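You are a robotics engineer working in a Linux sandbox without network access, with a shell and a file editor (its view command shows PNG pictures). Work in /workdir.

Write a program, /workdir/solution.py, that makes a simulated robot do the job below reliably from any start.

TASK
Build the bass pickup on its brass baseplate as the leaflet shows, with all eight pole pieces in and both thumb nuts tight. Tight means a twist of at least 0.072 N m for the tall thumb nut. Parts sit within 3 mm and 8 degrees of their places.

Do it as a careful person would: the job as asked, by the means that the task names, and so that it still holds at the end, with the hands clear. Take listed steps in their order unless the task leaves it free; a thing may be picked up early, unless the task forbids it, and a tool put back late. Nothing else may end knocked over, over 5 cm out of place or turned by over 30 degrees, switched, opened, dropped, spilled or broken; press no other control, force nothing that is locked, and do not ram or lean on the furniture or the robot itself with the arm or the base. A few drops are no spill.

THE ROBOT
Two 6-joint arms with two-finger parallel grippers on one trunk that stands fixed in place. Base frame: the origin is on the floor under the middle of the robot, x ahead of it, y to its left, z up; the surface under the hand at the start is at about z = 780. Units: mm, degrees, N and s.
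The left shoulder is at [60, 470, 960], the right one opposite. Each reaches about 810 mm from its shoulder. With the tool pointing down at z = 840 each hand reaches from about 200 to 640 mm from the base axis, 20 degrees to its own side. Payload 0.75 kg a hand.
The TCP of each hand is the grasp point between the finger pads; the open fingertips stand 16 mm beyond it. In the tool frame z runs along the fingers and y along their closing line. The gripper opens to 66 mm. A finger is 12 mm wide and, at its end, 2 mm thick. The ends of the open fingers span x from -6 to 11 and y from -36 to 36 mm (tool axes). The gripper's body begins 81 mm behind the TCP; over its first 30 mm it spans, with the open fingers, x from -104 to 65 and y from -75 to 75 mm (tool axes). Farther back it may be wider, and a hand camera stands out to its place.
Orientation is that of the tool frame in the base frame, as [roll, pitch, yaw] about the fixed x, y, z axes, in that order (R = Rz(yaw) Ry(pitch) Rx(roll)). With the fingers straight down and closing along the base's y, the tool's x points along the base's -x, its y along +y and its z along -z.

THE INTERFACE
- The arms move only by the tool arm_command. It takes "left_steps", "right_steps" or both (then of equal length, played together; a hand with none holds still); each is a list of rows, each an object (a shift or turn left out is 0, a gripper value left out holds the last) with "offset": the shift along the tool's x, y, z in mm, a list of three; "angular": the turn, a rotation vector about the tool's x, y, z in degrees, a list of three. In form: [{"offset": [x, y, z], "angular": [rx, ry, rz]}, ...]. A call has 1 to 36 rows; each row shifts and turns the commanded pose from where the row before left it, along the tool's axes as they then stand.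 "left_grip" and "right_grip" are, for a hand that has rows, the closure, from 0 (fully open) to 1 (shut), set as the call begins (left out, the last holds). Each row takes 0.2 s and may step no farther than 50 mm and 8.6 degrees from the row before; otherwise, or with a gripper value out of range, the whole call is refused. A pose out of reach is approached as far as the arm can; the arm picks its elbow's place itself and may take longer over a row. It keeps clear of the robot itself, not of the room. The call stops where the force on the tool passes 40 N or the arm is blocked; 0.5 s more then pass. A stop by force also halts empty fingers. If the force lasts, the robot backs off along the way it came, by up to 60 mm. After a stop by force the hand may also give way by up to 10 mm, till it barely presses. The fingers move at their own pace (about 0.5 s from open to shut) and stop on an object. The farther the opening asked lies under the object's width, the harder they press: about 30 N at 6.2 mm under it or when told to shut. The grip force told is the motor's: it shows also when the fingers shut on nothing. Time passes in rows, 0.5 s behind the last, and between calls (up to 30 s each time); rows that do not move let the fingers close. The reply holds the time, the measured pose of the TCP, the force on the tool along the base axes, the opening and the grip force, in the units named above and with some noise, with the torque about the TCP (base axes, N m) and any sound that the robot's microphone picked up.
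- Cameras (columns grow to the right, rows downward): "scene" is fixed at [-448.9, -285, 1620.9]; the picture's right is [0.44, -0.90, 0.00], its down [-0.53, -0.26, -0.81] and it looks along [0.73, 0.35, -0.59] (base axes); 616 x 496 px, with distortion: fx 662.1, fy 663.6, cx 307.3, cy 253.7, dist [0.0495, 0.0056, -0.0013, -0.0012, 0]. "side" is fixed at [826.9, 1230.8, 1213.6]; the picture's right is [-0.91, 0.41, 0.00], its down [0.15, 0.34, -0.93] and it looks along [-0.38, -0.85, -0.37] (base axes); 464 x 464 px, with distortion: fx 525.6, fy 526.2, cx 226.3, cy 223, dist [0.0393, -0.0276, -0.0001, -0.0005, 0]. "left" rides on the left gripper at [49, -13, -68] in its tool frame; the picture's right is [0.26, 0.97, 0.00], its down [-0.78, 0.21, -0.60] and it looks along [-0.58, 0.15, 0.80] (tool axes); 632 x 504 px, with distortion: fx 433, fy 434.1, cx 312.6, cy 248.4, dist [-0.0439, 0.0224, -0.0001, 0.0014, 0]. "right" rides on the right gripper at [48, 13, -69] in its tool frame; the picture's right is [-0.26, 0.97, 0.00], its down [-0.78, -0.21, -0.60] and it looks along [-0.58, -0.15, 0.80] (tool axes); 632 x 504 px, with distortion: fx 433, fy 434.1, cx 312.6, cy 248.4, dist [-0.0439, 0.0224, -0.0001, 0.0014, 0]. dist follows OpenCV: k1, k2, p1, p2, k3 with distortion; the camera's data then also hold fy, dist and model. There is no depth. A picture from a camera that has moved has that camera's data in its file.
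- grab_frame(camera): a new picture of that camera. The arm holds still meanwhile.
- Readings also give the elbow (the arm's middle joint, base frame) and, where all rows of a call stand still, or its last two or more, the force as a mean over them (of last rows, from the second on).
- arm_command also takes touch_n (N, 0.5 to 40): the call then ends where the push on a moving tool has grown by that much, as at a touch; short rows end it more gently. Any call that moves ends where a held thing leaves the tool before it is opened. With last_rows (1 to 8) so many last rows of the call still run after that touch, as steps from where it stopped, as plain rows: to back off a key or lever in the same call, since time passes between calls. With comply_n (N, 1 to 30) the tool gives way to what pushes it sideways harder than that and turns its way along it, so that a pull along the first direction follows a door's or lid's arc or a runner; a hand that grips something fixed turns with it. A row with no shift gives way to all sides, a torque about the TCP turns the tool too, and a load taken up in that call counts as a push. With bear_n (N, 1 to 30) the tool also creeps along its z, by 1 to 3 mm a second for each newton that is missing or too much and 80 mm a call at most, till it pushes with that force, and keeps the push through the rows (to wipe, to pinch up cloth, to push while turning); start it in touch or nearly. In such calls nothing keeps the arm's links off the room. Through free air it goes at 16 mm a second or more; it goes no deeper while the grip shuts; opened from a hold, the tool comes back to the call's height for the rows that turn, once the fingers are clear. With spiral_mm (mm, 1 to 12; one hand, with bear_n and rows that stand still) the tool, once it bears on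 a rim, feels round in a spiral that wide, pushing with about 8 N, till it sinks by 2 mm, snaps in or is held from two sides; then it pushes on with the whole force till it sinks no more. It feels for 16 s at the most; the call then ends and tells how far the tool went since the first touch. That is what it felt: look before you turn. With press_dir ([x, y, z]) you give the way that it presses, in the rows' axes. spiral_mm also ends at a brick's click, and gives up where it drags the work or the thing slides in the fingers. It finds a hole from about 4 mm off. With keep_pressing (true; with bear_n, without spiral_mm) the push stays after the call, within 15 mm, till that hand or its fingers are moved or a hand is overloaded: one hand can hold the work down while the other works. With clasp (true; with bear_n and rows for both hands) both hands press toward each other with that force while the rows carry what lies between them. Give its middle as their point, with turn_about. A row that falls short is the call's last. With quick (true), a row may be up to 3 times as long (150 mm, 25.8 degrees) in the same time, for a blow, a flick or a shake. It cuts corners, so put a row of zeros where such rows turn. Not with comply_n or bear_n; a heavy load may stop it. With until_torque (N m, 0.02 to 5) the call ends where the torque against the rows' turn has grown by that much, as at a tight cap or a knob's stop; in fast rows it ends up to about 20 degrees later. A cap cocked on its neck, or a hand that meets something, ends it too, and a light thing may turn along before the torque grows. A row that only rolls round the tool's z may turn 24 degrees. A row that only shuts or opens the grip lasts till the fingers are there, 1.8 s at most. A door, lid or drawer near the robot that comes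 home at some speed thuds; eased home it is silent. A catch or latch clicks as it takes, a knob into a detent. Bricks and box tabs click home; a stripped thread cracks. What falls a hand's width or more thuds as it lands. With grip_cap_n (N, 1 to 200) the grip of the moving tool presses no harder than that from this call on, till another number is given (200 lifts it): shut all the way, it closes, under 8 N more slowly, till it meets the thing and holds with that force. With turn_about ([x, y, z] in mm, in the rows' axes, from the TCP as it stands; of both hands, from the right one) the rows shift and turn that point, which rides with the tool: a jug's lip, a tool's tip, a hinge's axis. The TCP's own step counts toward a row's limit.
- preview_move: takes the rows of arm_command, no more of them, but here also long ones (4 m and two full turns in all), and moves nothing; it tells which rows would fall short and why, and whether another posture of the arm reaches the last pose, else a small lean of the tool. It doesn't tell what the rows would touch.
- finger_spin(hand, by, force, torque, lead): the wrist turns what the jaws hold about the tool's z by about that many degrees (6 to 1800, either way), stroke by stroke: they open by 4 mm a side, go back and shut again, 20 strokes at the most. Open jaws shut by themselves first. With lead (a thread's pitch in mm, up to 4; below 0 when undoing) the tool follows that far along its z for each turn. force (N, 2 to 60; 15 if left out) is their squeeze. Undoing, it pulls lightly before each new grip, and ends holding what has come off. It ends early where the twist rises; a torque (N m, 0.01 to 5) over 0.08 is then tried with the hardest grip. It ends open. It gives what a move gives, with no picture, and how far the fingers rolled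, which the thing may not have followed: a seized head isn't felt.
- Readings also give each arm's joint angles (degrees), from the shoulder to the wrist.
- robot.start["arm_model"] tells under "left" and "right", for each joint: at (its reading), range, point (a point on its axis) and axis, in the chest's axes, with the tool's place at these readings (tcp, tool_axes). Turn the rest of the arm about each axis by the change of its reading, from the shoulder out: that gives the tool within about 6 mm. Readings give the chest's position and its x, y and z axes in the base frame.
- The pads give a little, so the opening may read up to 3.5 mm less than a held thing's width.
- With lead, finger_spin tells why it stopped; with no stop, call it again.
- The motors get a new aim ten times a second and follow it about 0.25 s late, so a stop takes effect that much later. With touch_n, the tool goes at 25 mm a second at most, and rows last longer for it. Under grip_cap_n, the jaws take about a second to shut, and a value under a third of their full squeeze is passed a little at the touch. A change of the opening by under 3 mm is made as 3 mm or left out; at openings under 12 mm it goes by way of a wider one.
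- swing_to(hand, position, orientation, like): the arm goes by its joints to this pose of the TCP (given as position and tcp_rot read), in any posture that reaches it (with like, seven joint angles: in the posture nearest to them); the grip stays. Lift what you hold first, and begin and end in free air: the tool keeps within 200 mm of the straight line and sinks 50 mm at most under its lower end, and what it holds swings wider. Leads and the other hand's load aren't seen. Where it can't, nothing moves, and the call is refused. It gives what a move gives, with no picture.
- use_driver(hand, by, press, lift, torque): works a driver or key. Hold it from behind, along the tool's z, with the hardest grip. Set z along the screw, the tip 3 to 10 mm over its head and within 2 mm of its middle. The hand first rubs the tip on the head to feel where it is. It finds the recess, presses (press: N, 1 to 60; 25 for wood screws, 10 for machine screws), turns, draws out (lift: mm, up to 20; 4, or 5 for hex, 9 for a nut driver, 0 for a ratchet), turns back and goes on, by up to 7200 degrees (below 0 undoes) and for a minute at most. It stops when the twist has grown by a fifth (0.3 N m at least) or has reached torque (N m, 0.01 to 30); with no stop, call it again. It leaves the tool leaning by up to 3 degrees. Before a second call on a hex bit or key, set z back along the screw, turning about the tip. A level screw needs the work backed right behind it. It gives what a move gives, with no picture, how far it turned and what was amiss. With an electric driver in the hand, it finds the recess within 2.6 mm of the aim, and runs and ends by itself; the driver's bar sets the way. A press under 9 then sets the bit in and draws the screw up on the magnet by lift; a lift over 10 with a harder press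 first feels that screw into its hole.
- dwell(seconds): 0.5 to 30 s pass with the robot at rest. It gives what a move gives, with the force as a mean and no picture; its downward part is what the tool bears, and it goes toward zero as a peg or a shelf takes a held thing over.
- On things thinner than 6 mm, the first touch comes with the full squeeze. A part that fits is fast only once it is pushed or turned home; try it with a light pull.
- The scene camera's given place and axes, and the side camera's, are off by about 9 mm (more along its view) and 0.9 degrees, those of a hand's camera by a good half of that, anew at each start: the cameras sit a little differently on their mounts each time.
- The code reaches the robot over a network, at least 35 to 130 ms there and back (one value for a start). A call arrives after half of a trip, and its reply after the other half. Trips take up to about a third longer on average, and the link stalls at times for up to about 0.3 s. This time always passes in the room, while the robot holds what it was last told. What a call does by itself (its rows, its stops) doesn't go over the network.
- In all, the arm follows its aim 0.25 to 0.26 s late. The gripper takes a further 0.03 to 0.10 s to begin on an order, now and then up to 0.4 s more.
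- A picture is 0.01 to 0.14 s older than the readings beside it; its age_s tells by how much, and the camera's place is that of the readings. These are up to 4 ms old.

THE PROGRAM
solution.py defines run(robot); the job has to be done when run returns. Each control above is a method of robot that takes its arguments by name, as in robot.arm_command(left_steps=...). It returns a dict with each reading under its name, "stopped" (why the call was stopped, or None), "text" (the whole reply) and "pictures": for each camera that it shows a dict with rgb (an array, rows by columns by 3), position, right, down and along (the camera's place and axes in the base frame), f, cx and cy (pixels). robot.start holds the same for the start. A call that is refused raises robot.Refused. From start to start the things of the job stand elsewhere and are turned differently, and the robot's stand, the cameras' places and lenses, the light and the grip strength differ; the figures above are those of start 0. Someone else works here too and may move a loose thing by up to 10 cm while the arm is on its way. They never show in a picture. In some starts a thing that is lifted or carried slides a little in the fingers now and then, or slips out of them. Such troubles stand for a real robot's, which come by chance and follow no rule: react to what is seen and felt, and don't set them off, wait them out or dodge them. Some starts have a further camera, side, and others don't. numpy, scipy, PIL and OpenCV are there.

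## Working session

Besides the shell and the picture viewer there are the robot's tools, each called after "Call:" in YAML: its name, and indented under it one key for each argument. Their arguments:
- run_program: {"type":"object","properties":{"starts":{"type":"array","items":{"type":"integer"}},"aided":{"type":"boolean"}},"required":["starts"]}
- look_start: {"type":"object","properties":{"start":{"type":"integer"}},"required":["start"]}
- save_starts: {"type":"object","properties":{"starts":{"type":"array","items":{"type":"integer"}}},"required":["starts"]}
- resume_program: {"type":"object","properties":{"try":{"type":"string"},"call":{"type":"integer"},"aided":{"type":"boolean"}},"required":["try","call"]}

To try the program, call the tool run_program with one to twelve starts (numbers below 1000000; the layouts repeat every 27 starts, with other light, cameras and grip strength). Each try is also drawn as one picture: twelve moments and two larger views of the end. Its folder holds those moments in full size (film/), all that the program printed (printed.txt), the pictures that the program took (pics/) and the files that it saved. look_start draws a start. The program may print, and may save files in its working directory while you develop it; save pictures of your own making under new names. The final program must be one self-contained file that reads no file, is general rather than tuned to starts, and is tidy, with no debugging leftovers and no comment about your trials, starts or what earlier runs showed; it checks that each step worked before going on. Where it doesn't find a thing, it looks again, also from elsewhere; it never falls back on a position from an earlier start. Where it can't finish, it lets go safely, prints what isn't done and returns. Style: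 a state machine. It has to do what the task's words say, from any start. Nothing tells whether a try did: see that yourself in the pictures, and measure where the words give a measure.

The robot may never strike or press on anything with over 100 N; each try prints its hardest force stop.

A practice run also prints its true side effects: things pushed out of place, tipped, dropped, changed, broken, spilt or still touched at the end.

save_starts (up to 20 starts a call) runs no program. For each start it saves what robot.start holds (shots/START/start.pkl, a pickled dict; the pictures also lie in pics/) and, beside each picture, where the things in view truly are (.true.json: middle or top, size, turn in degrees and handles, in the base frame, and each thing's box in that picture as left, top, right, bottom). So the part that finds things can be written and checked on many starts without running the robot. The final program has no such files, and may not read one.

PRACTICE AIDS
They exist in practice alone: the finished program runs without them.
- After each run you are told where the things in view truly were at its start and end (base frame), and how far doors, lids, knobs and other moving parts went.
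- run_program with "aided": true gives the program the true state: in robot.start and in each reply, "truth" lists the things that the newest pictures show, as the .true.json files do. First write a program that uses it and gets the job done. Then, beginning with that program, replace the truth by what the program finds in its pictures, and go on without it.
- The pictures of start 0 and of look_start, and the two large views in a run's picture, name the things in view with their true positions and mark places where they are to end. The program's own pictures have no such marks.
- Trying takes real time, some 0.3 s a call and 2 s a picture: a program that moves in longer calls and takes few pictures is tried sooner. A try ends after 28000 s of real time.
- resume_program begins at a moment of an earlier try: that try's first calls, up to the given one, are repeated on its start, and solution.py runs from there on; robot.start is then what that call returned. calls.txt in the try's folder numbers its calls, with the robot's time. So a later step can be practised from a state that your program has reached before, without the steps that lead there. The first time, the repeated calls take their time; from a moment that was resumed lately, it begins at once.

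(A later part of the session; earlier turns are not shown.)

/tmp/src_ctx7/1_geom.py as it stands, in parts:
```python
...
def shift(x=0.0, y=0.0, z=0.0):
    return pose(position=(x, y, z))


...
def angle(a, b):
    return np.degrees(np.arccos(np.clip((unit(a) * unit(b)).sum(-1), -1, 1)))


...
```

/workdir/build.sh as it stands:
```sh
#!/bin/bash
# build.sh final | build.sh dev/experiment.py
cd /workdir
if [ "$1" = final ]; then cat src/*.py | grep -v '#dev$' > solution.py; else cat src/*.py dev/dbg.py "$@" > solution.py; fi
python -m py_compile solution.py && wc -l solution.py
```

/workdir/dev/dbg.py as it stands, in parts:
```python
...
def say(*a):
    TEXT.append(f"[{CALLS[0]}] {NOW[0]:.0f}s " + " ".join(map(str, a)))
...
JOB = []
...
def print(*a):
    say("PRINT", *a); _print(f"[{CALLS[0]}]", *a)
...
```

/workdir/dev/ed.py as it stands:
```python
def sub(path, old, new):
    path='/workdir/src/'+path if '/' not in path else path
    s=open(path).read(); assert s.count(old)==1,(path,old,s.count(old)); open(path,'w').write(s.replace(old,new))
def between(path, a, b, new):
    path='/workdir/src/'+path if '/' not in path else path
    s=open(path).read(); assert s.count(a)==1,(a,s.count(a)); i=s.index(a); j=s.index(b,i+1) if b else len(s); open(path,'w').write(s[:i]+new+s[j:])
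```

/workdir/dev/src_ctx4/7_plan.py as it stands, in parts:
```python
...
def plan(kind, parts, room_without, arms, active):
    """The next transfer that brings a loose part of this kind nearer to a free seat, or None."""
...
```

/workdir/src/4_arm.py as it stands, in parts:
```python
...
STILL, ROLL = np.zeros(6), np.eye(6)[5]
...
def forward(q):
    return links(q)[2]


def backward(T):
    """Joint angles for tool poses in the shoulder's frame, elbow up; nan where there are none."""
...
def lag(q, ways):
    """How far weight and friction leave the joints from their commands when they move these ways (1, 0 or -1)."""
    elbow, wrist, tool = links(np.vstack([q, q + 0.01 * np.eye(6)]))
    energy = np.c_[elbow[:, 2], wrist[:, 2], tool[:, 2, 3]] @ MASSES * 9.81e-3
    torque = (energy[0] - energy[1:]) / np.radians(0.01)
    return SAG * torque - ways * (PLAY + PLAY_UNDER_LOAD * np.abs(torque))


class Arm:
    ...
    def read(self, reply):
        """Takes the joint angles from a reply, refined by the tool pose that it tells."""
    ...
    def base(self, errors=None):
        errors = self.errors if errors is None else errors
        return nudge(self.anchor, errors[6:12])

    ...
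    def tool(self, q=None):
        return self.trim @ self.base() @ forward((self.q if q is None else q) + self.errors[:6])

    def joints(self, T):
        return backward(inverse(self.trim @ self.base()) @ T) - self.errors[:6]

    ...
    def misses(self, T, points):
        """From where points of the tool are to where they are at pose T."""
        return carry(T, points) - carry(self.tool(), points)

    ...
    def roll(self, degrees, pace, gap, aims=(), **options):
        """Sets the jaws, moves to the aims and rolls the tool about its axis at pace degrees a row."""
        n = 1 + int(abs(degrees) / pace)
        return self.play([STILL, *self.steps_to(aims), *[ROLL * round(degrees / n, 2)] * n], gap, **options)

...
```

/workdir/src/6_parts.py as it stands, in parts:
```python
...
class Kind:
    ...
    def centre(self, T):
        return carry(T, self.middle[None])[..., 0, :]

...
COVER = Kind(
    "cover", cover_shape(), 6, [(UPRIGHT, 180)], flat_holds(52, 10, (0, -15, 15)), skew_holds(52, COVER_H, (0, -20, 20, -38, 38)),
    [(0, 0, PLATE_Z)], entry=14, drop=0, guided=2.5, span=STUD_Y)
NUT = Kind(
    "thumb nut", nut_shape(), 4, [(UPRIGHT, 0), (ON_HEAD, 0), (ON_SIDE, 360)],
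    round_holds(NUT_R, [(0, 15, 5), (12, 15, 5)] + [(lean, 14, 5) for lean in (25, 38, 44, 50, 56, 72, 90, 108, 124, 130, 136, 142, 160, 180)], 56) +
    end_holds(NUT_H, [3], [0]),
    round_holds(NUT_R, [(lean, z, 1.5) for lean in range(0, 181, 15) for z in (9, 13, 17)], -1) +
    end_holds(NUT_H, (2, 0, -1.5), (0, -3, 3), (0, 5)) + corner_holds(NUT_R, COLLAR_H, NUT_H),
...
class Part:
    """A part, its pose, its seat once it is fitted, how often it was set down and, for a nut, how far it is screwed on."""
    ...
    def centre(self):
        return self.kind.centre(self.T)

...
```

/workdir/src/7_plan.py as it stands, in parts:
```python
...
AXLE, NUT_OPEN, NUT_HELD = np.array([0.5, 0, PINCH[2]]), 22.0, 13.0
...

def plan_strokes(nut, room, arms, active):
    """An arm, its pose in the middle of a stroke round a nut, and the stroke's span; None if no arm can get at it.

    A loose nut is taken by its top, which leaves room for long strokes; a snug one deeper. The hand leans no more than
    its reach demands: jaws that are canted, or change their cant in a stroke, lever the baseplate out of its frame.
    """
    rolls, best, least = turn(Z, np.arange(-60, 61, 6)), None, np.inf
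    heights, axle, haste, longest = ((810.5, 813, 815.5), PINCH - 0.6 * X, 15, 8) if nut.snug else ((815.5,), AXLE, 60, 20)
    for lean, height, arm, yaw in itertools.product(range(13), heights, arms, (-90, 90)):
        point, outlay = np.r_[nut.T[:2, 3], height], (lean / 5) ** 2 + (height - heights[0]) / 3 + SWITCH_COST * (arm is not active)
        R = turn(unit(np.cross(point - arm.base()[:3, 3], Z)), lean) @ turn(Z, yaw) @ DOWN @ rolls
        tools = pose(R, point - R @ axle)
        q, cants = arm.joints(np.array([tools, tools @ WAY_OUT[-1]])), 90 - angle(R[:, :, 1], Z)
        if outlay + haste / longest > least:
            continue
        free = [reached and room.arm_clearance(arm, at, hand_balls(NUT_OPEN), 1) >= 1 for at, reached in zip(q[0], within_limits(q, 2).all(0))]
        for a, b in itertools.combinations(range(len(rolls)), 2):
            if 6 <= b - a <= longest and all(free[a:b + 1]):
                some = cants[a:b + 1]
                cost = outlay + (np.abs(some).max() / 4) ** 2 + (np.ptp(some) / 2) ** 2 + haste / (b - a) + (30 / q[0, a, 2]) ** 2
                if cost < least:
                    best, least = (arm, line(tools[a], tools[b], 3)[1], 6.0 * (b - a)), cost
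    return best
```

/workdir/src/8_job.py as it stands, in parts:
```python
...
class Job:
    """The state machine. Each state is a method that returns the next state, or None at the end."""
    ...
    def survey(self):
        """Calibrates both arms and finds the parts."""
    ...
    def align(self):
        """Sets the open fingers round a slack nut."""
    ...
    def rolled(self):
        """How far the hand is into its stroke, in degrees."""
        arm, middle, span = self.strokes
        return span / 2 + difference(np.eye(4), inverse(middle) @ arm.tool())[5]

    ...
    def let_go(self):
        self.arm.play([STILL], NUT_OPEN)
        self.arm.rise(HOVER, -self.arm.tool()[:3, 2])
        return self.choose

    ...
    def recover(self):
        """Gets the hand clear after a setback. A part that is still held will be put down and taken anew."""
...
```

Call:
run_program:
  starts: [1000,1001,1002,1003,1004,1005,1006,1007,1008,1009]

```text
start 1000: the program ran to its end; ended at 1130 s after 724 calls; force stops 0; side effects: none; picture: runs/024_start1000/film.png
truly, at the start (base frame, mm): bar magnet middle [280.0, 215.0, 801.0], turned -90.0 degrees; pickup coil middle [491.0, 182.0, 791.0], turned -86.0 degrees; bar magnet middle [325.0, 215.0, 801.0], turned -90.0 degrees; pickup coil middle [300.0, 100.0, 798.0], turned -116.0 degrees; pole piece middle [489.0, -126.0, 785.0], turned 94.0 degrees; pole piece middle [314.0, -238.0, 802.0], turned -179.0 degrees; pole piece middle [295.0, -50.0, 802.0], turned 109.0 degrees; pole piece middle [373.0, -79.0, 802.0], turned 137.0 degrees; pole piece middle [455.0, -27.0, 802.0], turned -30.0 degrees; pole piece middle [244.0, 32.0, 790.0], turned 18.0 degrees; pole piece middle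 [460.0, -79.0, 802.0], turned -160.0 degrees; pole piece middle [450.0, -120.0, 802.0], turned 161.0 degrees; pickup cover middle [448.0, -242.0, 800.0], turned -123.0 degrees; tall thumb nut middle [463.0, 29.0, 801.0], turned -5.0 degrees; tall thumb nut middle [361.0, 139.0, 801.0], turned 6.0 degrees; pickup baseplate middle [380.0, 30.0, 800.0], turned -90.0 degrees
truly, at the end (base frame, mm): bar magnet middle [368.0, 30.0, 798.0], turned -91.0 degrees; pickup coil middle [391.0, 29.0, 808.0], turned 89.0 degrees; bar magnet middle [391.0, 28.0, 798.0], turned -91.0 degrees; pickup coil middle [368.0, 29.0, 808.0], turned -91.0 degrees; pole piece middle [368.0, 39.0, 812.0], turned 168.0 degrees; pole piece middle [390.0, 0.0, 812.0], turned -166.0 degrees; pole piece middle [391.0, 58.0, 812.0], turned 134.0 degrees; pole piece middle [391.0, 39.0, 812.0], turned 144.0 degrees; pole piece middle [391.0, 19.0, 812.0], turned -46.0 degrees; pole piece middle [368.0, 58.0, 812.0], turned -33.0 degrees; pole piece middle [368.0, 20.0, 812.0], turned -160.0 degrees; pole piece middle [367.0, 1.0, 812.0], turned 104.0 degrees; pickup cover middle [379.0, 30.0, 807.0], turned 90.0 degrees; tall thumb nut middle [380.0, 93.0, 810.0], turned 164.0 degrees; tall thumb nut middle [379.0, -35.0, 810.0], turned -104.0 degrees; pickup leaflet middle [355.0, 548.0, 913.0], turned -94.0 degrees
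The pickup is built and both thumb nuts are tight.

start 1001: the program ran to its end; ended at 1174 s after 737 calls; force stops 0; side effects: none; picture: runs/024_start1001/film.png
truly, at the start (base frame, mm): bar magnet middle [380.0, 365.0, 801.0], turned -90.0 degrees; pickup coil middle [480.0, 365.0, 798.0], turned -90.0 degrees; bar magnet middle [425.0, 365.0, 801.0], turned -90.0 degrees; pickup coil middle [563.0, 397.0, 798.0], turned -51.0 degrees; pole piece middle [356.0, -36.0, 802.0], turned 32.0 degrees; pole piece middle [379.0, 154.0, 802.0], turned -104.0 degrees; pole piece middle [367.0, 253.0, 802.0], turned 0.0 degrees; pole piece middle [342.0, 259.0, 790.0], turned 25.0 degrees; pole piece middle [361.0, 226.0, 802.0], turned -145.0 degrees; pole piece middle [355.0, -64.0, 802.0], turned 72.0 degrees; pole piece middle [356.0, 170.0, 802.0], turned 0.0 degrees; pole piece middle [342.0, 20.0, 790.0], turned 18.0 degrees; pickup cover middle [562.0, -24.0, 804.0], turned 103.0 degrees; tall thumb nut middle [359.0, 78.0, 801.0], turned 0.0 degrees; tall thumb nut middle [421.0, -113.0, 788.0], turned -103.0 degrees; pickup work board middle [460.0, 180.0, 789.0], turned -90.0 degrees
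truly, at the end (base frame, mm): bar magnet middle [468.0, 180.0, 798.0], turned -90.0 degrees; pickup coil middle [468.0, 180.0, 808.0], turned -90.0 degrees; bar magnet middle [491.0, 180.0, 798.0], turned 90.0 degrees; pickup coil middle [491.0, 180.0, 808.0], turned -90.0 degrees; pole piece middle [491.0, 209.0, 812.0], turned 45.0 degrees; pole piece middle [491.0, 152.0, 812.0], turned -113.0 degrees; pole piece middle [468.0, 208.0, 812.0], turned 15.0 degrees; pole piece middle [491.0, 171.0, 812.0], turned 8.0 degrees; pole piece middle [491.0, 190.0, 812.0], turned -151.0 degrees; pole piece middle [468.0, 190.0, 812.0], turned 76.0 degrees; pole piece middle [468.0, 171.0, 812.0], turned -1.0 degrees; pole piece middle [468.0, 152.0, 812.0], turned -33.0 degrees; pickup cover middle [480.0, 179.0, 807.0], turned -90.0 degrees; tall thumb nut middle [479.0, 244.0, 810.0], turned -139.0 degrees; tall thumb nut middle [480.0, 116.0, 810.0], turned 179.0 degrees; practice fretboard middle [375.0, -600.0, 790.0], turned -88.0 degrees
The pickup is built and both thumb nuts are tight.

start 1002: the program ran to its end; ended at 1546 s after 1048 calls; force stops 0; side effects: none; picture: runs/024_start1002/film.png
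truly, at the start (base frame, mm): bar magnet middle [330.0, 115.0, 801.0], turned -90.0 degrees; pickup coil middle [430.0, 115.0, 798.0], turned -90.0 degrees; bar magnet middle [375.0, 115.0, 801.0], turned -90.0 degrees; pickup coil middle [501.0, 164.0, 798.0], turned 106.0 degrees; pole piece middle [531.0, -123.0, 785.0], turned -87.0 degrees; pole piece middle [347.0, -99.0, 802.0], turned 53.0 degrees; pole piece middle [287.0, -322.0, 790.0], turned 95.0 degrees; pole piece middle [289.0, -232.0, 790.0], turned -59.0 degrees; pole piece middle [371.0, 26.0, 802.0], turned -2.0 degrees; pole piece middle [542.0, 60.0, 785.0], turned 88.0 degrees; pole piece middle [332.0, 44.0, 802.0], turned -176.0 degrees; pole piece middle [422.0, -302.0, 802.0], turned 29.0 degrees; pickup cover middle [470.0, -255.0, 804.0], turned -90.0 degrees; tall thumb nut middle [534.0, -182.0, 788.0], turned -85.0 degrees; tall thumb nut middle [322.0, -15.0, 801.0], turned 90.0 degrees; pickup baseplate middle [430.0, -70.0, 800.0], turned -90.0 degrees
truly, at the end (base frame, mm): bar magnet middle [441.0, -71.0, 798.0], turned -90.0 degrees; pickup coil middle [418.0, -71.0, 808.0], turned 90.0 degrees; bar magnet middle [418.0, -70.0, 798.0], turned -90.0 degrees; pickup coil middle [440.0, -71.0, 808.0], turned 90.0 degrees; pole piece middle [418.0, -80.0, 812.0], turned -10.0 degrees; pole piece middle [441.0, -99.0, 812.0], turned 49.0 degrees; pole piece middle [418.0, -42.0, 812.0], turned 124.0 degrees; pole piece middle [440.0, -80.0, 812.0], turned -30.0 degrees; pole piece middle [441.0, -42.0, 812.0], turned 53.0 degrees; pole piece middle [418.0, -99.0, 812.0], turned -22.0 degrees; pole piece middle [418.0, -61.0, 812.0], turned 172.0 degrees; pole piece middle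 [441.0, -62.0, 812.0], turned 45.0 degrees; pickup cover middle [429.0, -70.0, 807.0], turned -91.0 degrees; tall thumb nut middle [429.0, -7.0, 810.0], turned -142.0 degrees; tall thumb nut middle [429.0, -135.0, 810.0], turned -106.0 degrees; pickup leaflet middle [407.0, 474.0, 913.0], turned -95.0 degrees
truly, parts that move: guitar blend knob turns from 0 (shut) to 300 (open) degrees: 300 at the start, 300 to 300 on the way, 300 at the end
a pole piece is not where it should be
The pickup is built and both thumb nuts are tight.

start 1003: the program ran to its end; ended at 1092 s after 712 calls; force stops 0; side effects: none; picture: runs/024_start1003/film.png
truly, at the start (base frame, mm): bar magnet middle [280.0, 315.0, 801.0], turned -90.0 degrees; pickup coil middle [379.0, 295.0, 798.0], turned 113.0 degrees; bar magnet middle [325.0, 315.0, 801.0], turned -90.0 degrees; pickup coil middle [472.0, 295.0, 798.0], turned 53.0 degrees; pole piece middle [441.0, 135.0, 802.0], turned -47.0 degrees; pole piece middle [427.0, 22.0, 802.0], turned -9.0 degrees; pole piece middle [478.0, 63.0, 790.0], turned -100.0 degrees; pole piece middle [439.0, 96.0, 802.0], turned -59.0 degrees; pole piece middle [311.0, 129.0, 802.0], turned -109.0 degrees; pole piece middle [447.0, 67.0, 802.0], turned -71.0 degrees; pole piece middle [253.0, -109.0, 802.0], turned -121.0 degrees; pole piece middle [304.0, 18.0, 802.0], turned -32.0 degrees; pickup cover middle [472.0, -78.0, 804.0], turned 16.0 degrees; tall thumb nut middle [337.0, 396.0, 800.0], turned 46.0 degrees; tall thumb nut middle [235.0, 23.0, 788.0], turned 174.0 degrees; pickup work board middle [360.0, 130.0, 789.0], turned -90.0 degrees
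truly, at the end (base frame, mm): bar magnet middle [368.0, 130.0, 798.0], turned -90.0 degrees; pickup coil middle [368.0, 130.0, 808.0], turned 90.0 degrees; bar magnet middle [391.0, 129.0, 798.0], turned -90.0 degrees; pickup coil middle [390.0, 130.0, 808.0], turned -90.0 degrees; pole piece middle [390.0, 139.0, 812.0], turned -26.0 degrees; pole piece middle [390.0, 120.0, 812.0], turned -15.0 degrees; pole piece middle [367.0, 120.0, 812.0], turned -20.0 degrees; pole piece middle [367.0, 139.0, 812.0], turned -45.0 degrees; pole piece middle [367.0, 101.0, 812.0], turned -109.0 degrees; pole piece middle [367.0, 158.0, 812.0], turned -44.0 degrees; pole piece middle [390.0, 158.0, 812.0], turned -101.0 degrees; pole piece middle [390.0, 101.0, 812.0], turned -15.0 degrees; pickup cover middle [379.0, 130.0, 807.0], turned 90.0 degrees; tall thumb nut middle [380.0, 195.0, 810.0], turned -132.0 degrees; tall thumb nut middle [379.0, 67.0, 810.0], turned -96.0 degrees; pickup leaflet middle [336.0, 653.0, 913.0], turned -88.0 degrees
setback in carry: the left arm was stopped: stopped in row 6 (left hand): the held thing left the tool; the commanded pose is now the measured one
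a coil is not where it should be
The pickup is built and both thumb nuts are tight.

start 1004: the program ran to its end; ended at 1194 s after 768 calls; force stops 0; side effects: none; picture: runs/024_start1004/film.png
truly, at the start (base frame, mm): bar magnet middle [280.0, 315.0, 801.0], turned -90.0 degrees; pickup coil middle [449.0, 362.0, 798.0], turned -164.0 degrees; bar magnet middle [325.0, 315.0, 801.0], turned -90.0 degrees; pickup coil middle [453.0, 289.0, 798.0], turned 28.0 degrees; pole piece middle [368.0, -23.0, 802.0], turned -151.0 degrees; pole piece middle [438.0, 190.0, 802.0], turned 140.0 degrees; pole piece middle [238.0, -86.0, 790.0], turned -133.0 degrees; pole piece middle [449.0, 156.0, 802.0], turned 77.0 degrees; pole piece middle [479.0, 86.0, 790.0], turned 20.0 degrees; pole piece middle [317.0, 171.0, 802.0], turned 10.0 degrees; pole piece middle [469.0, -133.0, 802.0], turned 66.0 degrees; pole piece middle [433.0, 86.0, 802.0], turned -81.0 degrees; pickup cover middle [420.0, -55.0, 804.0], turned -90.0 degrees; tall thumb nut middle [287.0, 206.0, 801.0], turned 97.0 degrees; tall thumb nut middle [236.0, -31.0, 791.0], turned 129.0 degrees; pickup baseplate middle [380.0, 130.0, 800.0], turned -90.0 degrees
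truly, at the end (base frame, mm): bar magnet middle [368.0, 130.0, 798.0], turned -90.0 degrees; pickup coil middle [391.0, 130.0, 808.0], turned 90.0 degrees; bar magnet middle [391.0, 130.0, 798.0], turned -90.0 degrees; pickup coil middle [368.0, 130.0, 808.0], turned -90.0 degrees; pole piece middle [367.0, 159.0, 812.0], turned -109.0 degrees; pole piece middle [391.0, 121.0, 812.0], turned 135.0 degrees; pole piece middle [368.0, 121.0, 812.0], turned -138.0 degrees; pole piece middle [391.0, 140.0, 812.0], turned 88.0 degrees; pole piece middle [368.0, 140.0, 812.0], turned 121.0 degrees; pole piece middle [368.0, 102.0, 812.0], turned -15.0 degrees; pole piece middle [390.0, 159.0, 812.0], turned 135.0 degrees; pole piece middle [391.0, 102.0, 812.0], turned -87.0 degrees; pickup cover middle [379.0, 130.0, 807.0], turned -90.0 degrees; tall thumb nut middle [379.0, 195.0, 810.0], turned -139.0 degrees; tall thumb nut middle [379.0, 67.0, 810.0], turned 153.0 degrees; pickup leaflet middle [353.0, 680.0, 913.0], turned -87.0 degrees
The pickup is built and both thumb nuts are tight.

start 1005: the program ran to its end; ended at 1277 s after 826 calls; force stops 0; side effects: none; picture: runs/024_start1005/film.png
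truly, at the start (base frame, mm): bar magnet middle [330.0, 115.0, 801.0], turned -90.0 degrees; pickup coil middle [372.0, -179.0, 798.0], turned 0.0 degrees; bar magnet middle [375.0, 115.0, 801.0], turned -90.0 degrees; pickup coil middle [437.0, 143.0, 798.0], turned -62.0 degrees; pole piece middle [423.0, -328.0, 802.0], turned -166.0 degrees; pole piece middle [410.0, 31.0, 802.0], turned 113.0 degrees; pole piece middle [530.0, -10.0, 790.0], turned 117.0 degrees; pole piece middle [310.0, -44.0, 802.0], turned 51.0 degrees; pole piece middle [278.0, -277.0, 785.0], turned 89.0 degrees; pole piece middle [304.0, 32.0, 802.0], turned -123.0 degrees; pole piece middle [481.0, 34.0, 802.0], turned 31.0 degrees; pole piece middle [442.0, -256.0, 802.0], turned 66.0 degrees; pickup cover middle [526.0, -191.0, 802.0], turned 85.0 degrees; tall thumb nut middle [316.0, -88.0, 800.0], turned -85.0 degrees; tall thumb nut middle [439.0, -202.0, 800.0], turned -178.0 degrees; pickup work board middle [410.0, -70.0, 789.0], turned -90.0 degrees
truly, at the end (base frame, mm): bar magnet middle [418.0, -70.0, 798.0], turned 90.0 degrees; pickup coil middle [418.0, -71.0, 808.0], turned 90.0 degrees; bar magnet middle [441.0, -70.0, 798.0], turned 90.0 degrees; pickup coil middle [441.0, -71.0, 808.0], turned -90.0 degrees; pole piece middle [441.0, -99.0, 812.0], turned -121.0 degrees; pole piece middle [418.0, -42.0, 812.0], turned 113.0 degrees; pole piece middle [441.0, -61.0, 812.0], turned -135.0 degrees; pole piece middle [418.0, -80.0, 812.0], turned 39.0 degrees; pole piece middle [417.0, -61.0, 812.0], turned 36.0 degrees; pole piece middle [441.0, -80.0, 812.0], turned -145.0 degrees; pole piece middle [440.0, -43.0, 812.0], turned 29.0 degrees; pole piece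 middle [418.0, -99.0, 812.0], turned 79.0 degrees; pickup cover middle [429.0, -70.0, 807.0], turned 90.0 degrees; tall thumb nut middle [429.0, -7.0, 810.0], turned 169.0 degrees; tall thumb nut middle [429.0, -135.0, 810.0], turned -42.0 degrees; pickup leaflet middle [403.0, 453.0, 913.0], turned -88.0 degrees
The pickup is built and both thumb nuts are tight.

start 1006: the program ran to its end; ended at 996 s after 684 calls; force stops 0; side effects: none; picture: runs/024_start1006/film.png
truly, at the start (base frame, mm): bar magnet middle [280.0, 315.0, 801.0], turned -90.0 degrees; pickup coil middle [465.0, 102.0, 798.0], turned -88.0 degrees; bar magnet middle [325.0, 315.0, 801.0], turned -90.0 degrees; pickup coil middle [287.0, 394.0, 798.0], turned -4.0 degrees; pole piece middle [331.0, 235.0, 802.0], turned -54.0 degrees; pole piece middle [239.0, -139.0, 790.0], turned 82.0 degrees; pole piece middle [480.0, -43.0, 790.0], turned -180.0 degrees; pole piece middle [235.0, 198.0, 790.0], turned 78.0 degrees; pole piece middle [468.0, 175.0, 802.0], turned 31.0 degrees; pole piece middle [258.0, 165.0, 802.0], turned 148.0 degrees; pole piece middle [467.0, 213.0, 802.0], turned 165.0 degrees; pole piece middle [281.0, 218.0, 802.0], turned -31.0 degrees; pickup cover middle [469.0, -130.0, 798.0], turned 40.0 degrees; tall thumb nut middle [308.0, 120.0, 800.0], turned 65.0 degrees; tall thumb nut middle [262.0, 52.0, 800.0], turned 4.0 degrees; pickup work board middle [360.0, 130.0, 789.0], turned -90.0 degrees
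truly, at the end (base frame, mm): bar magnet middle [369.0, 130.0, 798.0], turned -89.0 degrees; pickup coil middle [369.0, 130.0, 808.0], turned -89.0 degrees; bar magnet middle [392.0, 130.0, 798.0], turned -89.0 degrees; pickup coil middle [392.0, 131.0, 808.0], turned -89.0 degrees; pole piece middle [393.0, 102.0, 812.0], turned -75.0 degrees; pole piece middle [368.0, 159.0, 812.0], turned -90.0 degrees; pole piece middle [392.0, 121.0, 812.0], turned 120.0 degrees; pole piece middle [368.0, 140.0, 812.0], turned 71.0 degrees; pole piece middle [391.0, 140.0, 812.0], turned 20.0 degrees; pole piece middle [369.0, 121.0, 812.0], turned 166.0 degrees; pole piece middle [391.0, 159.0, 812.0], turned 158.0 degrees; pole piece middle [370.0, 102.0, 812.0], turned -20.0 degrees; pickup cover middle [380.0, 131.0, 807.0], turned 90.0 degrees; tall thumb nut middle [380.0, 194.0, 810.0], turned -91.0 degrees; tall thumb nut middle [380.0, 66.0, 810.0], turned -110.0 degrees; pickup leaflet middle [359.0, 654.0, 913.0], turned -89.0 degrees
The pickup is built and both thumb nuts are tight.

start 1007: the program ran to its end; ended at 1073 s after 764 calls; force stops 0; side effects: none; picture: runs/024_start1007/film.png
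truly, at the start (base frame, mm): bar magnet middle [280.0, 165.0, 801.0], turned -90.0 degrees; pickup coil middle [380.0, 165.0, 798.0], turned -90.0 degrees; bar magnet middle [325.0, 165.0, 801.0], turned -90.0 degrees; pickup coil middle [455.0, 50.0, 798.0], turned 70.0 degrees; pole piece middle [253.0, -15.0, 802.0], turned -99.0 degrees; pole piece middle [425.0, -57.0, 802.0], turned -116.0 degrees; pole piece middle [294.0, -16.0, 802.0], turned -135.0 degrees; pole piece middle [245.0, -131.0, 790.0], turned 106.0 degrees; pole piece middle [236.0, 94.0, 790.0], turned -161.0 degrees; pole piece middle [430.0, -29.0, 802.0], turned -99.0 degrees; pole piece middle [266.0, -196.0, 802.0], turned -104.0 degrees; pole piece middle [260.0, -285.0, 802.0], turned 24.0 degrees; pickup cover middle [453.0, -233.0, 804.0], turned 112.0 degrees; tall thumb nut middle [499.0, -79.0, 788.0], turned -56.0 degrees; tall thumb nut middle [218.0, -250.0, 788.0], turned 120.0 degrees; pickup baseplate middle [380.0, -20.0, 800.0], turned -90.0 degrees
truly, at the end (base frame, mm): bar magnet middle [368.0, -20.0, 798.0], turned -90.0 degrees; pickup coil middle [367.0, -20.0, 808.0], turned 89.0 degrees; bar magnet middle [390.0, -20.0, 798.0], turned -91.0 degrees; pickup coil middle [390.0, -20.0, 808.0], turned 89.0 degrees; pole piece middle [368.0, -10.0, 812.0], turned -121.0 degrees; pole piece middle [390.0, -30.0, 812.0], turned -86.0 degrees; pole piece middle [367.0, -29.0, 812.0], turned -143.0 degrees; pole piece middle [368.0, 9.0, 812.0], turned 164.0 degrees; pole piece middle [390.0, -11.0, 812.0], turned 104.0 degrees; pole piece middle [391.0, 8.0, 812.0], turned -105.0 degrees; pole piece middle [390.0, -49.0, 812.0], turned -98.0 degrees; pole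 piece middle [367.0, -48.0, 812.0], turned 34.0 degrees; pickup cover middle [379.0, -19.0, 807.0], turned 89.0 degrees; tall thumb nut middle [380.0, 44.0, 810.0], turned 92.0 degrees; tall thumb nut middle [379.0, -84.0, 810.0], turned 116.0 degrees; pickup leaflet middle [344.0, 484.0, 913.0], turned -89.0 degrees
The pickup is built and both thumb nuts are tight.

start 1008: the program ran to its end; ended at 1680 s after 1264 calls; force stops 0; side effects: none; picture: runs/024_start1008/film.png
truly, at the start (base frame, mm): bar magnet middle [380.0, 165.0, 801.0], turned -90.0 degrees; pickup coil middle [480.0, 165.0, 798.0], turned -90.0 degrees; bar magnet middle [425.0, 165.0, 801.0], turned -90.0 degrees; pickup coil middle [535.0, 165.0, 798.0], turned -90.0 degrees; pole piece middle [337.0, -74.0, 785.0], turned 90.0 degrees; pole piece middle [567.0, -177.0, 802.0], turned 161.0 degrees; pole piece middle [390.0, -302.0, 785.0], turned 5.0 degrees; pole piece middle [352.0, -196.0, 802.0], turned 0.0 degrees; pole piece middle [403.0, 17.0, 802.0], turned -94.0 degrees; pole piece middle [559.0, -25.0, 802.0], turned -78.0 degrees; pole piece middle [377.0, -1.0, 802.0], turned 175.0 degrees; pole piece middle [547.0, -54.0, 802.0], turned 144.0 degrees; pickup cover middle [561.0, -301.0, 798.0], turned 15.0 degrees; tall thumb nut middle [579.0, 85.0, 788.0], turned -3.0 degrees; tall thumb nut middle [394.0, -126.0, 800.0], turned -62.0 degrees; pickup work board middle [460.0, -20.0, 789.0], turned -90.0 degrees
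truly, at the end (base frame, mm): bar magnet middle [468.0, -20.0, 798.0], turned 90.0 degrees; pickup coil middle [468.0, -20.0, 808.0], turned 90.0 degrees; bar magnet middle [491.0, -20.0, 798.0], turned 90.0 degrees; pickup coil middle [490.0, -20.0, 808.0], turned -90.0 degrees; pole piece middle [490.0, 8.0, 812.0], turned 84.0 degrees; pole piece middle [467.0, -49.0, 812.0], turned 166.0 degrees; pole piece middle [490.0, -30.0, 812.0], turned 173.0 degrees; pole piece middle [468.0, 8.0, 812.0], turned 19.0 degrees; pole piece middle [467.0, -30.0, 812.0], turned -74.0 degrees; pole piece middle [468.0, -11.0, 812.0], turned -56.0 degrees; pole piece middle [490.0, -49.0, 812.0], turned 170.0 degrees; pole piece middle [490.0, -11.0, 812.0], turned 142.0 degrees; pickup cover middle [479.0, -20.0, 807.0], turned 90.0 degrees; tall thumb nut middle [479.0, 44.0, 815.0], turned 135.0 degrees; tall thumb nut middle [479.0, -84.0, 810.0], turned -103.0 degrees; pickup leaflet middle [475.0, 525.0, 913.0], turned -93.0 degrees
truly, parts that move: guitar blend knob turns from 0 (shut) to 300 (open) degrees: 300 at the start, 300 to 300 on the way, 300 at the end
setback in insert: the magnet was dragged askew
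setback in recover: the left arm was stopped: it fell short
Not done: a thumb nut not tight, a thumb nut not tight

start 1009: the program ran to its end; ended at 1283 s after 877 calls; force stops 0; side effects: none; picture: runs/024_start1009/film.png
truly, at the start (base frame, mm): bar magnet middle [380.0, 265.0, 801.0], turned -90.0 degrees; pickup coil middle [554.0, 218.0, 798.0], turned -84.0 degrees; bar magnet middle [425.0, 265.0, 801.0], turned -90.0 degrees; pickup coil middle [375.0, 127.0, 798.0], turned 2.0 degrees; pole piece middle [575.0, -73.0, 790.0], turned -104.0 degrees; pole piece middle [582.0, 100.0, 790.0], turned 148.0 degrees; pole piece middle [442.0, -14.0, 802.0], turned 156.0 degrees; pole piece middle [581.0, -182.0, 790.0], turned -60.0 degrees; pole piece middle [562.0, 49.0, 802.0], turned -137.0 degrees; pole piece middle [336.0, -87.0, 790.0], turned -151.0 degrees; pole piece middle [470.0, 201.0, 802.0], turned 174.0 degrees; pole piece middle [343.0, -129.0, 790.0], turned 150.0 degrees; pickup cover middle [515.0, -186.0, 804.0], turned 80.0 degrees; tall thumb nut middle [489.0, 341.0, 800.0], turned -17.0 degrees; tall thumb nut middle [356.0, 55.0, 800.0], turned -31.0 degrees; pickup work board middle [460.0, 80.0, 789.0], turned -90.0 degrees
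truly, at the end (base frame, mm): bar magnet middle [468.0, 79.0, 798.0], turned -90.0 degrees; pickup coil middle [491.0, 79.0, 808.0], turned -90.0 degrees; bar magnet middle [492.0, 79.0, 798.0], turned -90.0 degrees; pickup coil middle [468.0, 79.0, 808.0], turned -90.0 degrees; pole piece middle [492.0, 70.0, 812.0], turned -135.0 degrees; pole piece middle [468.0, 89.0, 812.0], turned 179.0 degrees; pole piece middle [491.0, 89.0, 812.0], turned 165.0 degrees; pole piece middle [468.0, 70.0, 812.0], turned -2.0 degrees; pole piece middle [492.0, 51.0, 812.0], turned -135.0 degrees; pole piece middle [492.0, 108.0, 812.0], turned -135.0 degrees; pole piece middle [468.0, 108.0, 812.0], turned 148.0 degrees; pole piece middle [468.0, 51.0, 812.0], turned 135.0 degrees; pickup cover middle [480.0, 79.0, 807.0], turned 90.0 degrees; tall thumb nut middle [480.0, 15.0, 810.0], turned 61.0 degrees; tall thumb nut middle [480.0, 143.0, 810.0], turned -4.0 degrees; pickup leaflet middle [463.0, 606.0, 913.0], turned -93.0 degrees
The pickup is built and both thumb nuts are tight.
```

```bash
cd /workdir; cat runs/024_start1008/printed.txt; head -5 runs/024_start1008/calls.txt | cut -c1-300; wc -l runs/024_start1008/calls.txt; tail -60 runs/024_start1008/calls.txt | cut -c1-170
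```

```text
setback in insert: the magnet was dragged askew
setback in recover: the left arm was stopped: it fell short
Not done: a thumb nut not tight, a thumb nut not tight
1 0.9 s swing_to
2 2.3 s arm_command
3 3.1 s swing_to
4 4.8 s arm_command
5 7.6 s arm_command
1264 runs/024_start1008/calls.txt
1205 1611.1 s arm_command
1206 1611.2 s grab_frame
1207 1613.1 s arm_command
1208 1613.9 s arm_command
1209 1614.7 s arm_command
1210 1615.5 s arm_command
1211 1617.8 s arm_command
1212 1618.6 s arm_command
1213 1619.4 s arm_command
1214 1620.3 s arm_command
1215 1622.3 s arm_command
1216 1623.1 s arm_command
1217 1623.9 s arm_command
1218 1624.7 s arm_command
1219 1625.5 s arm_command
1220 1626.3 s arm_command
1221 1627.2 s arm_command
1222 1628.0 s arm_command
1223 1629.4 s arm_command
1224 1630.2 s arm_command
1225 1632.2 s arm_command
1226 1634.7 s arm_command
1227 1634.8 s grab_frame
1228 1636.7 s arm_command
1229 1637.5 s arm_command
1230 1638.3 s arm_command
1231 1639.2 s arm_command
1232 1641.2 s arm_command
1233 1642.0 s arm_command
1234 1642.8 s arm_command
1235 1643.7 s arm_command
1236 1645.9 s arm_command
1237 1646.7 s arm_command
1238 1647.5 s arm_command
1239 1648.3 s arm_command
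1240 1649.1 s arm_command
1241 1650.2 s arm_command
1242 1651.0 s arm_command
1243 1651.8 s arm_command
1244 1653.2 s arm_command
1245 1654.0 s arm_command
1246 1656.0 s arm_command
1247 1658.6 s arm_command
1248 1658.7 s grab_frame
1249 1660.6 s arm_command
1250 1661.4 s arm_command
1251 1662.2 s arm_command
1252 1663.0 s arm_command
1253 1665.1 s arm_command
1254 1665.9 s arm_command
1255 1666.7 s arm_command
1256 1667.5 s arm_command
1257 1668.3 s arm_command
1258 1669.1 s arm_command
1259 1670.0 s arm_command
1260 1670.8 s arm_command
1261 1672.3 s arm_command
1262 1673.1 s arm_command
1263 1675.1 s arm_command
1264 1680.2 s arm_command
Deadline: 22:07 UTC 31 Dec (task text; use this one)
```

View /workdir/runs/024_start1008/film.png

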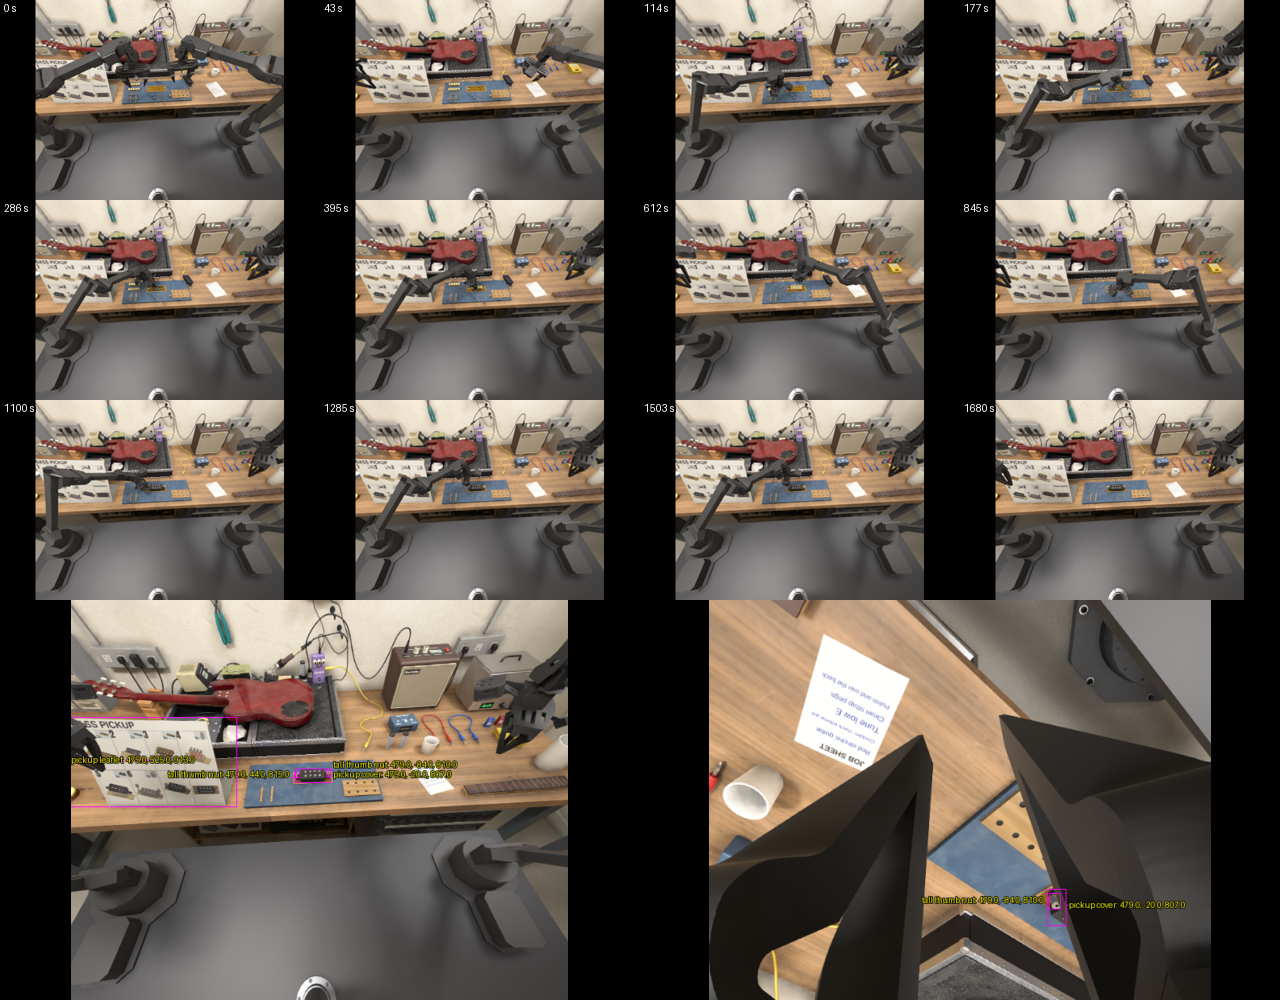

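```bash
cd /workdir; grep grab_frame runs/024_start1008/calls.txt | awk '$1>700{printf "%s:%d ", $1,$2}'; echo; sed -n 800,835p runs/024_start1008/calls.txt | awk '{printf "%s:%s:%s ", $1,$2,substr($4,1,4)}'; ls runs/024_start1008/pics | tail -4; ls dev/*.py | tr '\n' ' '
```

```text
701:1030 703:1034 711:1044 713:1050 724:1061 726:1068 735:1077 737:1080 748:1091 750:1097 766:1113 768:1117 789:1141 810:1165 831:1188 852:1212 873:1235 894:1259 915:1282 936:1306 957:1329 978:1353 995:1372 1016:1396 1037:1419 1054:1438 1071:1458 1092:1481 1109:1501 1126:1520 1147:1544 1168:1568 1189:1591 1206:1611 1227:1634 1248:1658 
800:1154.1:arm_ 801:1154.9:arm_ 802:1155.7:arm_ 803:1156.6:arm_ 804:1157.5:arm_ 805:1158.3:arm_ 806:1159.8:arm_ 807:1160.6:arm_ 808:1162.6:arm_ 809:1165.1:arm_ 810:1165.2:grab 811:1167.1:arm_ 812:1167.9:arm_ 813:1168.7:arm_ 814:1169.5:arm_ 815:1171.6:arm_ 816:1172.4:arm_ 817:1173.2:arm_ 818:1174.0:arm_ 819:1176.2:arm_ 820:1177.0:arm_ 821:1177.8:arm_ 822:1178.7:arm_ 823:1179.5:arm_ 824:1180.3:arm_ 825:1181.1:arm_ 826:1181.9:arm_ 827:1183.3:arm_ 828:1184.1:arm_ 829:1186.2:arm_ 830:1188.7:arm_ 831:1188.8:grab 832:1190.7:arm_ 833:1191.5:arm_ 834:1192.3:arm_ 835:1193.1:arm_ 966_left.json
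966_left.png
988_left.json
988_left.png
dev/a1.py dev/a10.py dev/a11.py dev/a12.py dev/a13.py dev/a14.py dev/a2.py dev/a3.py dev/a4.py dev/a5.py dev/a6.py dev/a7.py dev/a8.py dev/a9.py dev/c1.py dev/c2.py dev/c3.py dev/c4.py dev/c5.py dev/d1.py dev/d2.py dev/d3.py dev/d4.py dev/d5.py dev/d6.py dev/dbg.py dev/e1.py dev/ed.py dev/f1.py dev/f2.py dev/f3.py dev/g1.py dev/g2.py dev/g3.py dev/g4.py dev/h1.py dev/h2.py dev/h3.py dev/h4.py dev/h5.py dev/h6.py dev/h7.py dev/k0.py dev/load.py dev/m1.py dev/m2.py dev/m3.py dev/n1.py dev/n2.py dev/p1.py dev/p2.py dev/p3.py dev/s1.py dev/s2.py dev/t1.py dev/t2.py dev/t3.py dev/tb.py dev/tr.py dev/truth.py dev/v0.py dev/w1.py dev/w2.py dev/x1.py dev/x2.py dev/x3.py dev/x4.py dev/x5.py dev/x6.py dev/x7.py dev/x8.py dev/x9.py 
```

```bash
cd /workdir && ls runs/024_start1008/pics/*.png | sed 's/.*\///' | sort -n | tail -28 | tr '\n' ' '; python - <<'E'
import cv2,glob,os,json,numpy as np
fs=sorted(glob.glob('runs/024_start1008/pics/*.png'),key=lambda f:int(os.path.basename(f).split('_')[0]))
sel=[fs[-24],fs[-23],fs[-22],fs[-1]]
for f in sel: d=json.load(open(f[:-4]+'.json')); print(f,{k:d[k] for k in ('position','along','right') if k in d})
ims=[cv2.imread(f) for f in sel]
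cv2.imwrite('v/a.png',np.vstack([np.hstack(ims[:2]),np.hstack(ims[2:])]))
E
cat dev/p2.py; grep -h "strokes" runs/019_start9/log.txt runs/022_start7[79]/log.txt | head -20
```

```text
796_left.png 798_left.png 815_left.png 817_left.png 838_left.png 860_left.png 881_left.png 902_left.png 924_left.png 945_left.png 966_left.png 988_left.png 1009_left.png 1031_left.png 1048_left.png 1069_left.png 1090_left.png 1108_left.png 1125_left.png 1146_left.png 1163_left.png 1181_left.png 1202_left.png 1223_left.png 1245_left.png 1262_left.png 1283_left.png 1304_left.png runs/024_start1008/pics/838_left.png {'position': [465.9, 96.7, 942.9], 'along': [0.1176, -0.6074, -0.7856], 'right': [0.9928, 0.0898, 0.0792]}
runs/024_start1008/pics/860_left.png {'position': [464.4, 96.0, 940.2], 'along': [0.1095, -0.6021, -0.7908], 'right': [0.9937, 0.0858, 0.0723]}
runs/024_start1008/pics/881_left.png {'position': [465.7, 96.0, 942.2], 'along': [0.1154, -0.6044, -0.7882], 'right': [0.993, 0.0911, 0.0755]}
runs/024_start1008/pics/1304_left.png {'position': [466.4, 95.8, 942.5], 'along': [0.1113, -0.6042, -0.789], 'right': [0.9935, 0.0883, 0.0727]}
exec(open('dev/load.py').read())
import time
class R: 
    def __init__(s,n): s.start=pickle.load(open(f'shots/{n}/start.pkl','rb'))
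for s in map(int,sys.argv[1:]):
    O,_=things(s); rob=R(s); arms=[Arm(rob,h,O*[1,1,0]) for h in ('left','right')]
    parts=[Part(COVER,shift(-0.7,0.7)@COVER.seats[0],0)]; out=[]; t=time.process_time()
    for k in (0,1):
        for snug in (False,True):
            nut=Part(NUT,NUT.seats[k],k); nut.snug=snug
            room=Room(FURNITURE.hulls+BENCH.hulls+parts[0].hulls())
            r=plan_strokes(nut,room,arms,arms[0])
            if r is None: out.append('NONE'); continue
            a,M,span=r; c=[90-angle((M@pose(turn(Z,d)))[:3,1],Z) for d in (-span/2,0,span/2)]
            out.append('%s%d l%.0f z%.0f c%.0f/%.0f q3 %.0f x%+.0f|'%(a.hand[0],span,angle(M[:3,2],-Z),carry(M,PINCH[None])[0,2],c[0],c[2],a.joints(M)[2],M[1,0]*np.sign(nut.T[1,3])))
    print(s,*out,'%.1fs'%(time.process_time()-t))
[645] 891s strokes left 102.0 lean 6 [  0.1   66.96 815.27]
[658] 907s strokes left 102.0 lean 6 [  0.1   66.96 815.27]
[671] 922s strokes left 102.0 lean 6 [  0.1   66.96 815.27]
[695] 958s strokes left 102.0 lean 6 [  0.1   66.96 815.27]
[716] 982s strokes left 102.0 lean 6 [  0.1   66.96 815.27]
[737] 1016s strokes left 102.0 lean 6 [  0.1   66.96 815.27]
[750] 1031s strokes left 102.0 lean 6 [  0.1   66.96 815.27]
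[773] 1063s strokes left 102.0 lean 6 [  0.1   66.96 815.27]
[797] 1101s strokes left 102.0 lean 6 [  0.1   66.96 815.27]
[826] 1142s strokes left 102.0 lean 6 [  0.1   66.96 815.27]
[844] 1169s strokes left 48 lean 9 [  0.05  64.92 809.4 ]
[940] 1298s strokes right 120.0 lean 0 [  0.19 -67.46 815.5 ]
[994] 1401s strokes right 48.0 lean 3 [  0.   -64.86 809.47]
[677] 1036s strokes right 108.0 lean 1 [ -0.1  -67.15 815.46]
[735] 1139s strokes right 108.0 lean 0 [  0.   -67.31 815.5 ]
[808] 1239s strokes left 60.0 lean 5 [  1.28  66.64 815.38]
[898] 1388s strokes left 60.0 lean 6 [  1.29  66.89 815.38]
[931] 1432s strokes left 36.0 lean 5 [ -0.08  63.26 810.54]
[954] 1464s strokes right 36.0 lean 0 [ -0.   -63.25 810.5 ]
[497] 688s strokes left 66.0 lean 0 [ -0.58 -66.71 815.5 ]
```

View /workdir/v/a.png

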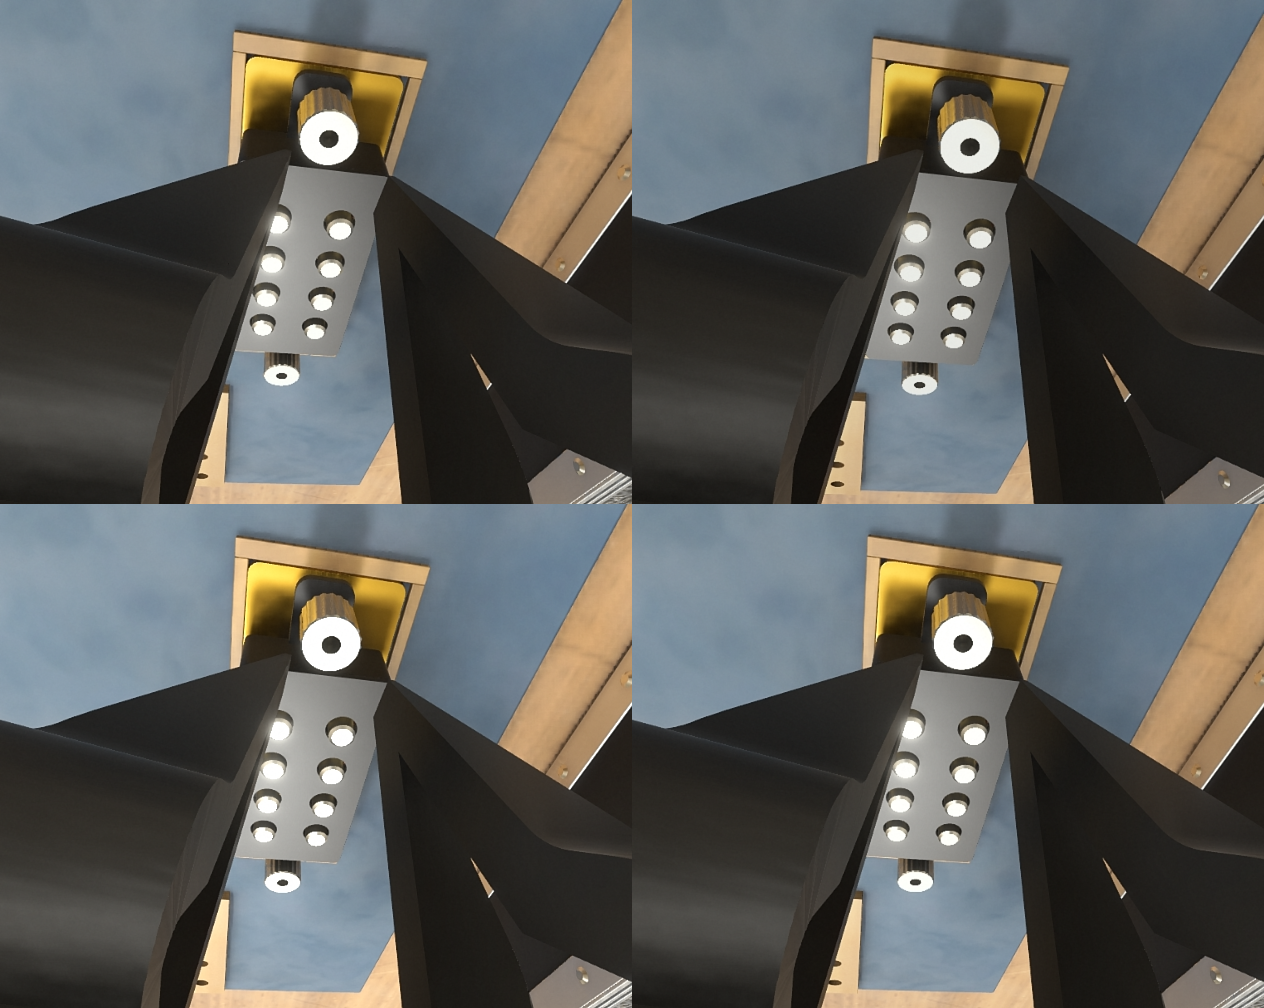

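```bash
cd /workdir && cat > /tmp/e.py <<'E'
exec(open('dev/ed.py').read())
sub('src/7_plan.py','def plan_strokes(nut, room, arms, active):','def plan_strokes(nut, room, arms, active, elbow=30.0):')
sub('src/7_plan.py','(30 / q[0, a, 2]) ** 2','(elbow / q[0, a, 2]) ** 2')
E
python /tmp/e.py; cat > dev/x10.py <<'E'
def experiment(robot):
    global plan_strokes
    job = Job(robot); JOB[:] = [job]; job.survey(); plan = plan_strokes
    job.parts = [p for p in job.parts if p.kind is not COVER or abs(p.centre[1]) < 150] + [Part(COVER, COVER.seats[0], 0)]
    far = max((0, 1), key=lambda k: min(np.linalg.norm(NUT.seats[k][:2, 3] - a.base()[:2, 3]) for a in job.arms))
    job.parts.append(Part(NUT, NUT.seats[far], far))
    for elbow in (30, 30, 60, 60, 100, 100):
        plan_strokes = lambda *a: plan(*a[:4], elbow)
        try:
            job.align(); arm, middle, span = job.strokes
            out = ["E%d %s span %d lean %.0f q3 %.0f" % (elbow, arm.hand, span, angle(middle[:3, 2], -Z), arm.q[2]), arm.misses(middle, AXLE[None])[0].round(1)]
            station = arm.joints(shift(z=arm.misses(middle, AXLE[None])[0, 2]) @ arm.tool()); command = station - lag(station, STILL)
            say("aim-q", backward(arm.aim) - arm.q, "command-q", command - arm.q)
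            for stroke in range(2):
                arm.roll(-job.rolled(), 23.9, NUT_OPEN, [forward(np.r_[command[:5], backward(arm.aim)[5]])])
                off = arm.misses(middle, AXLE[None])[0]; out.append(off.round(1)); say("station-q", station - arm.q)
                if np.linalg.norm(off) > 1.3: command += 0.4 * (station - arm.q)
                arm.roll(span - 0.6, 23.9, NUT_OPEN)
            print(*out); job.let_go()
        except Setback as e:
            print("setback", e); job.recover()
E
./build.sh dev/x10.py
```

```text
2282 solution.py
```

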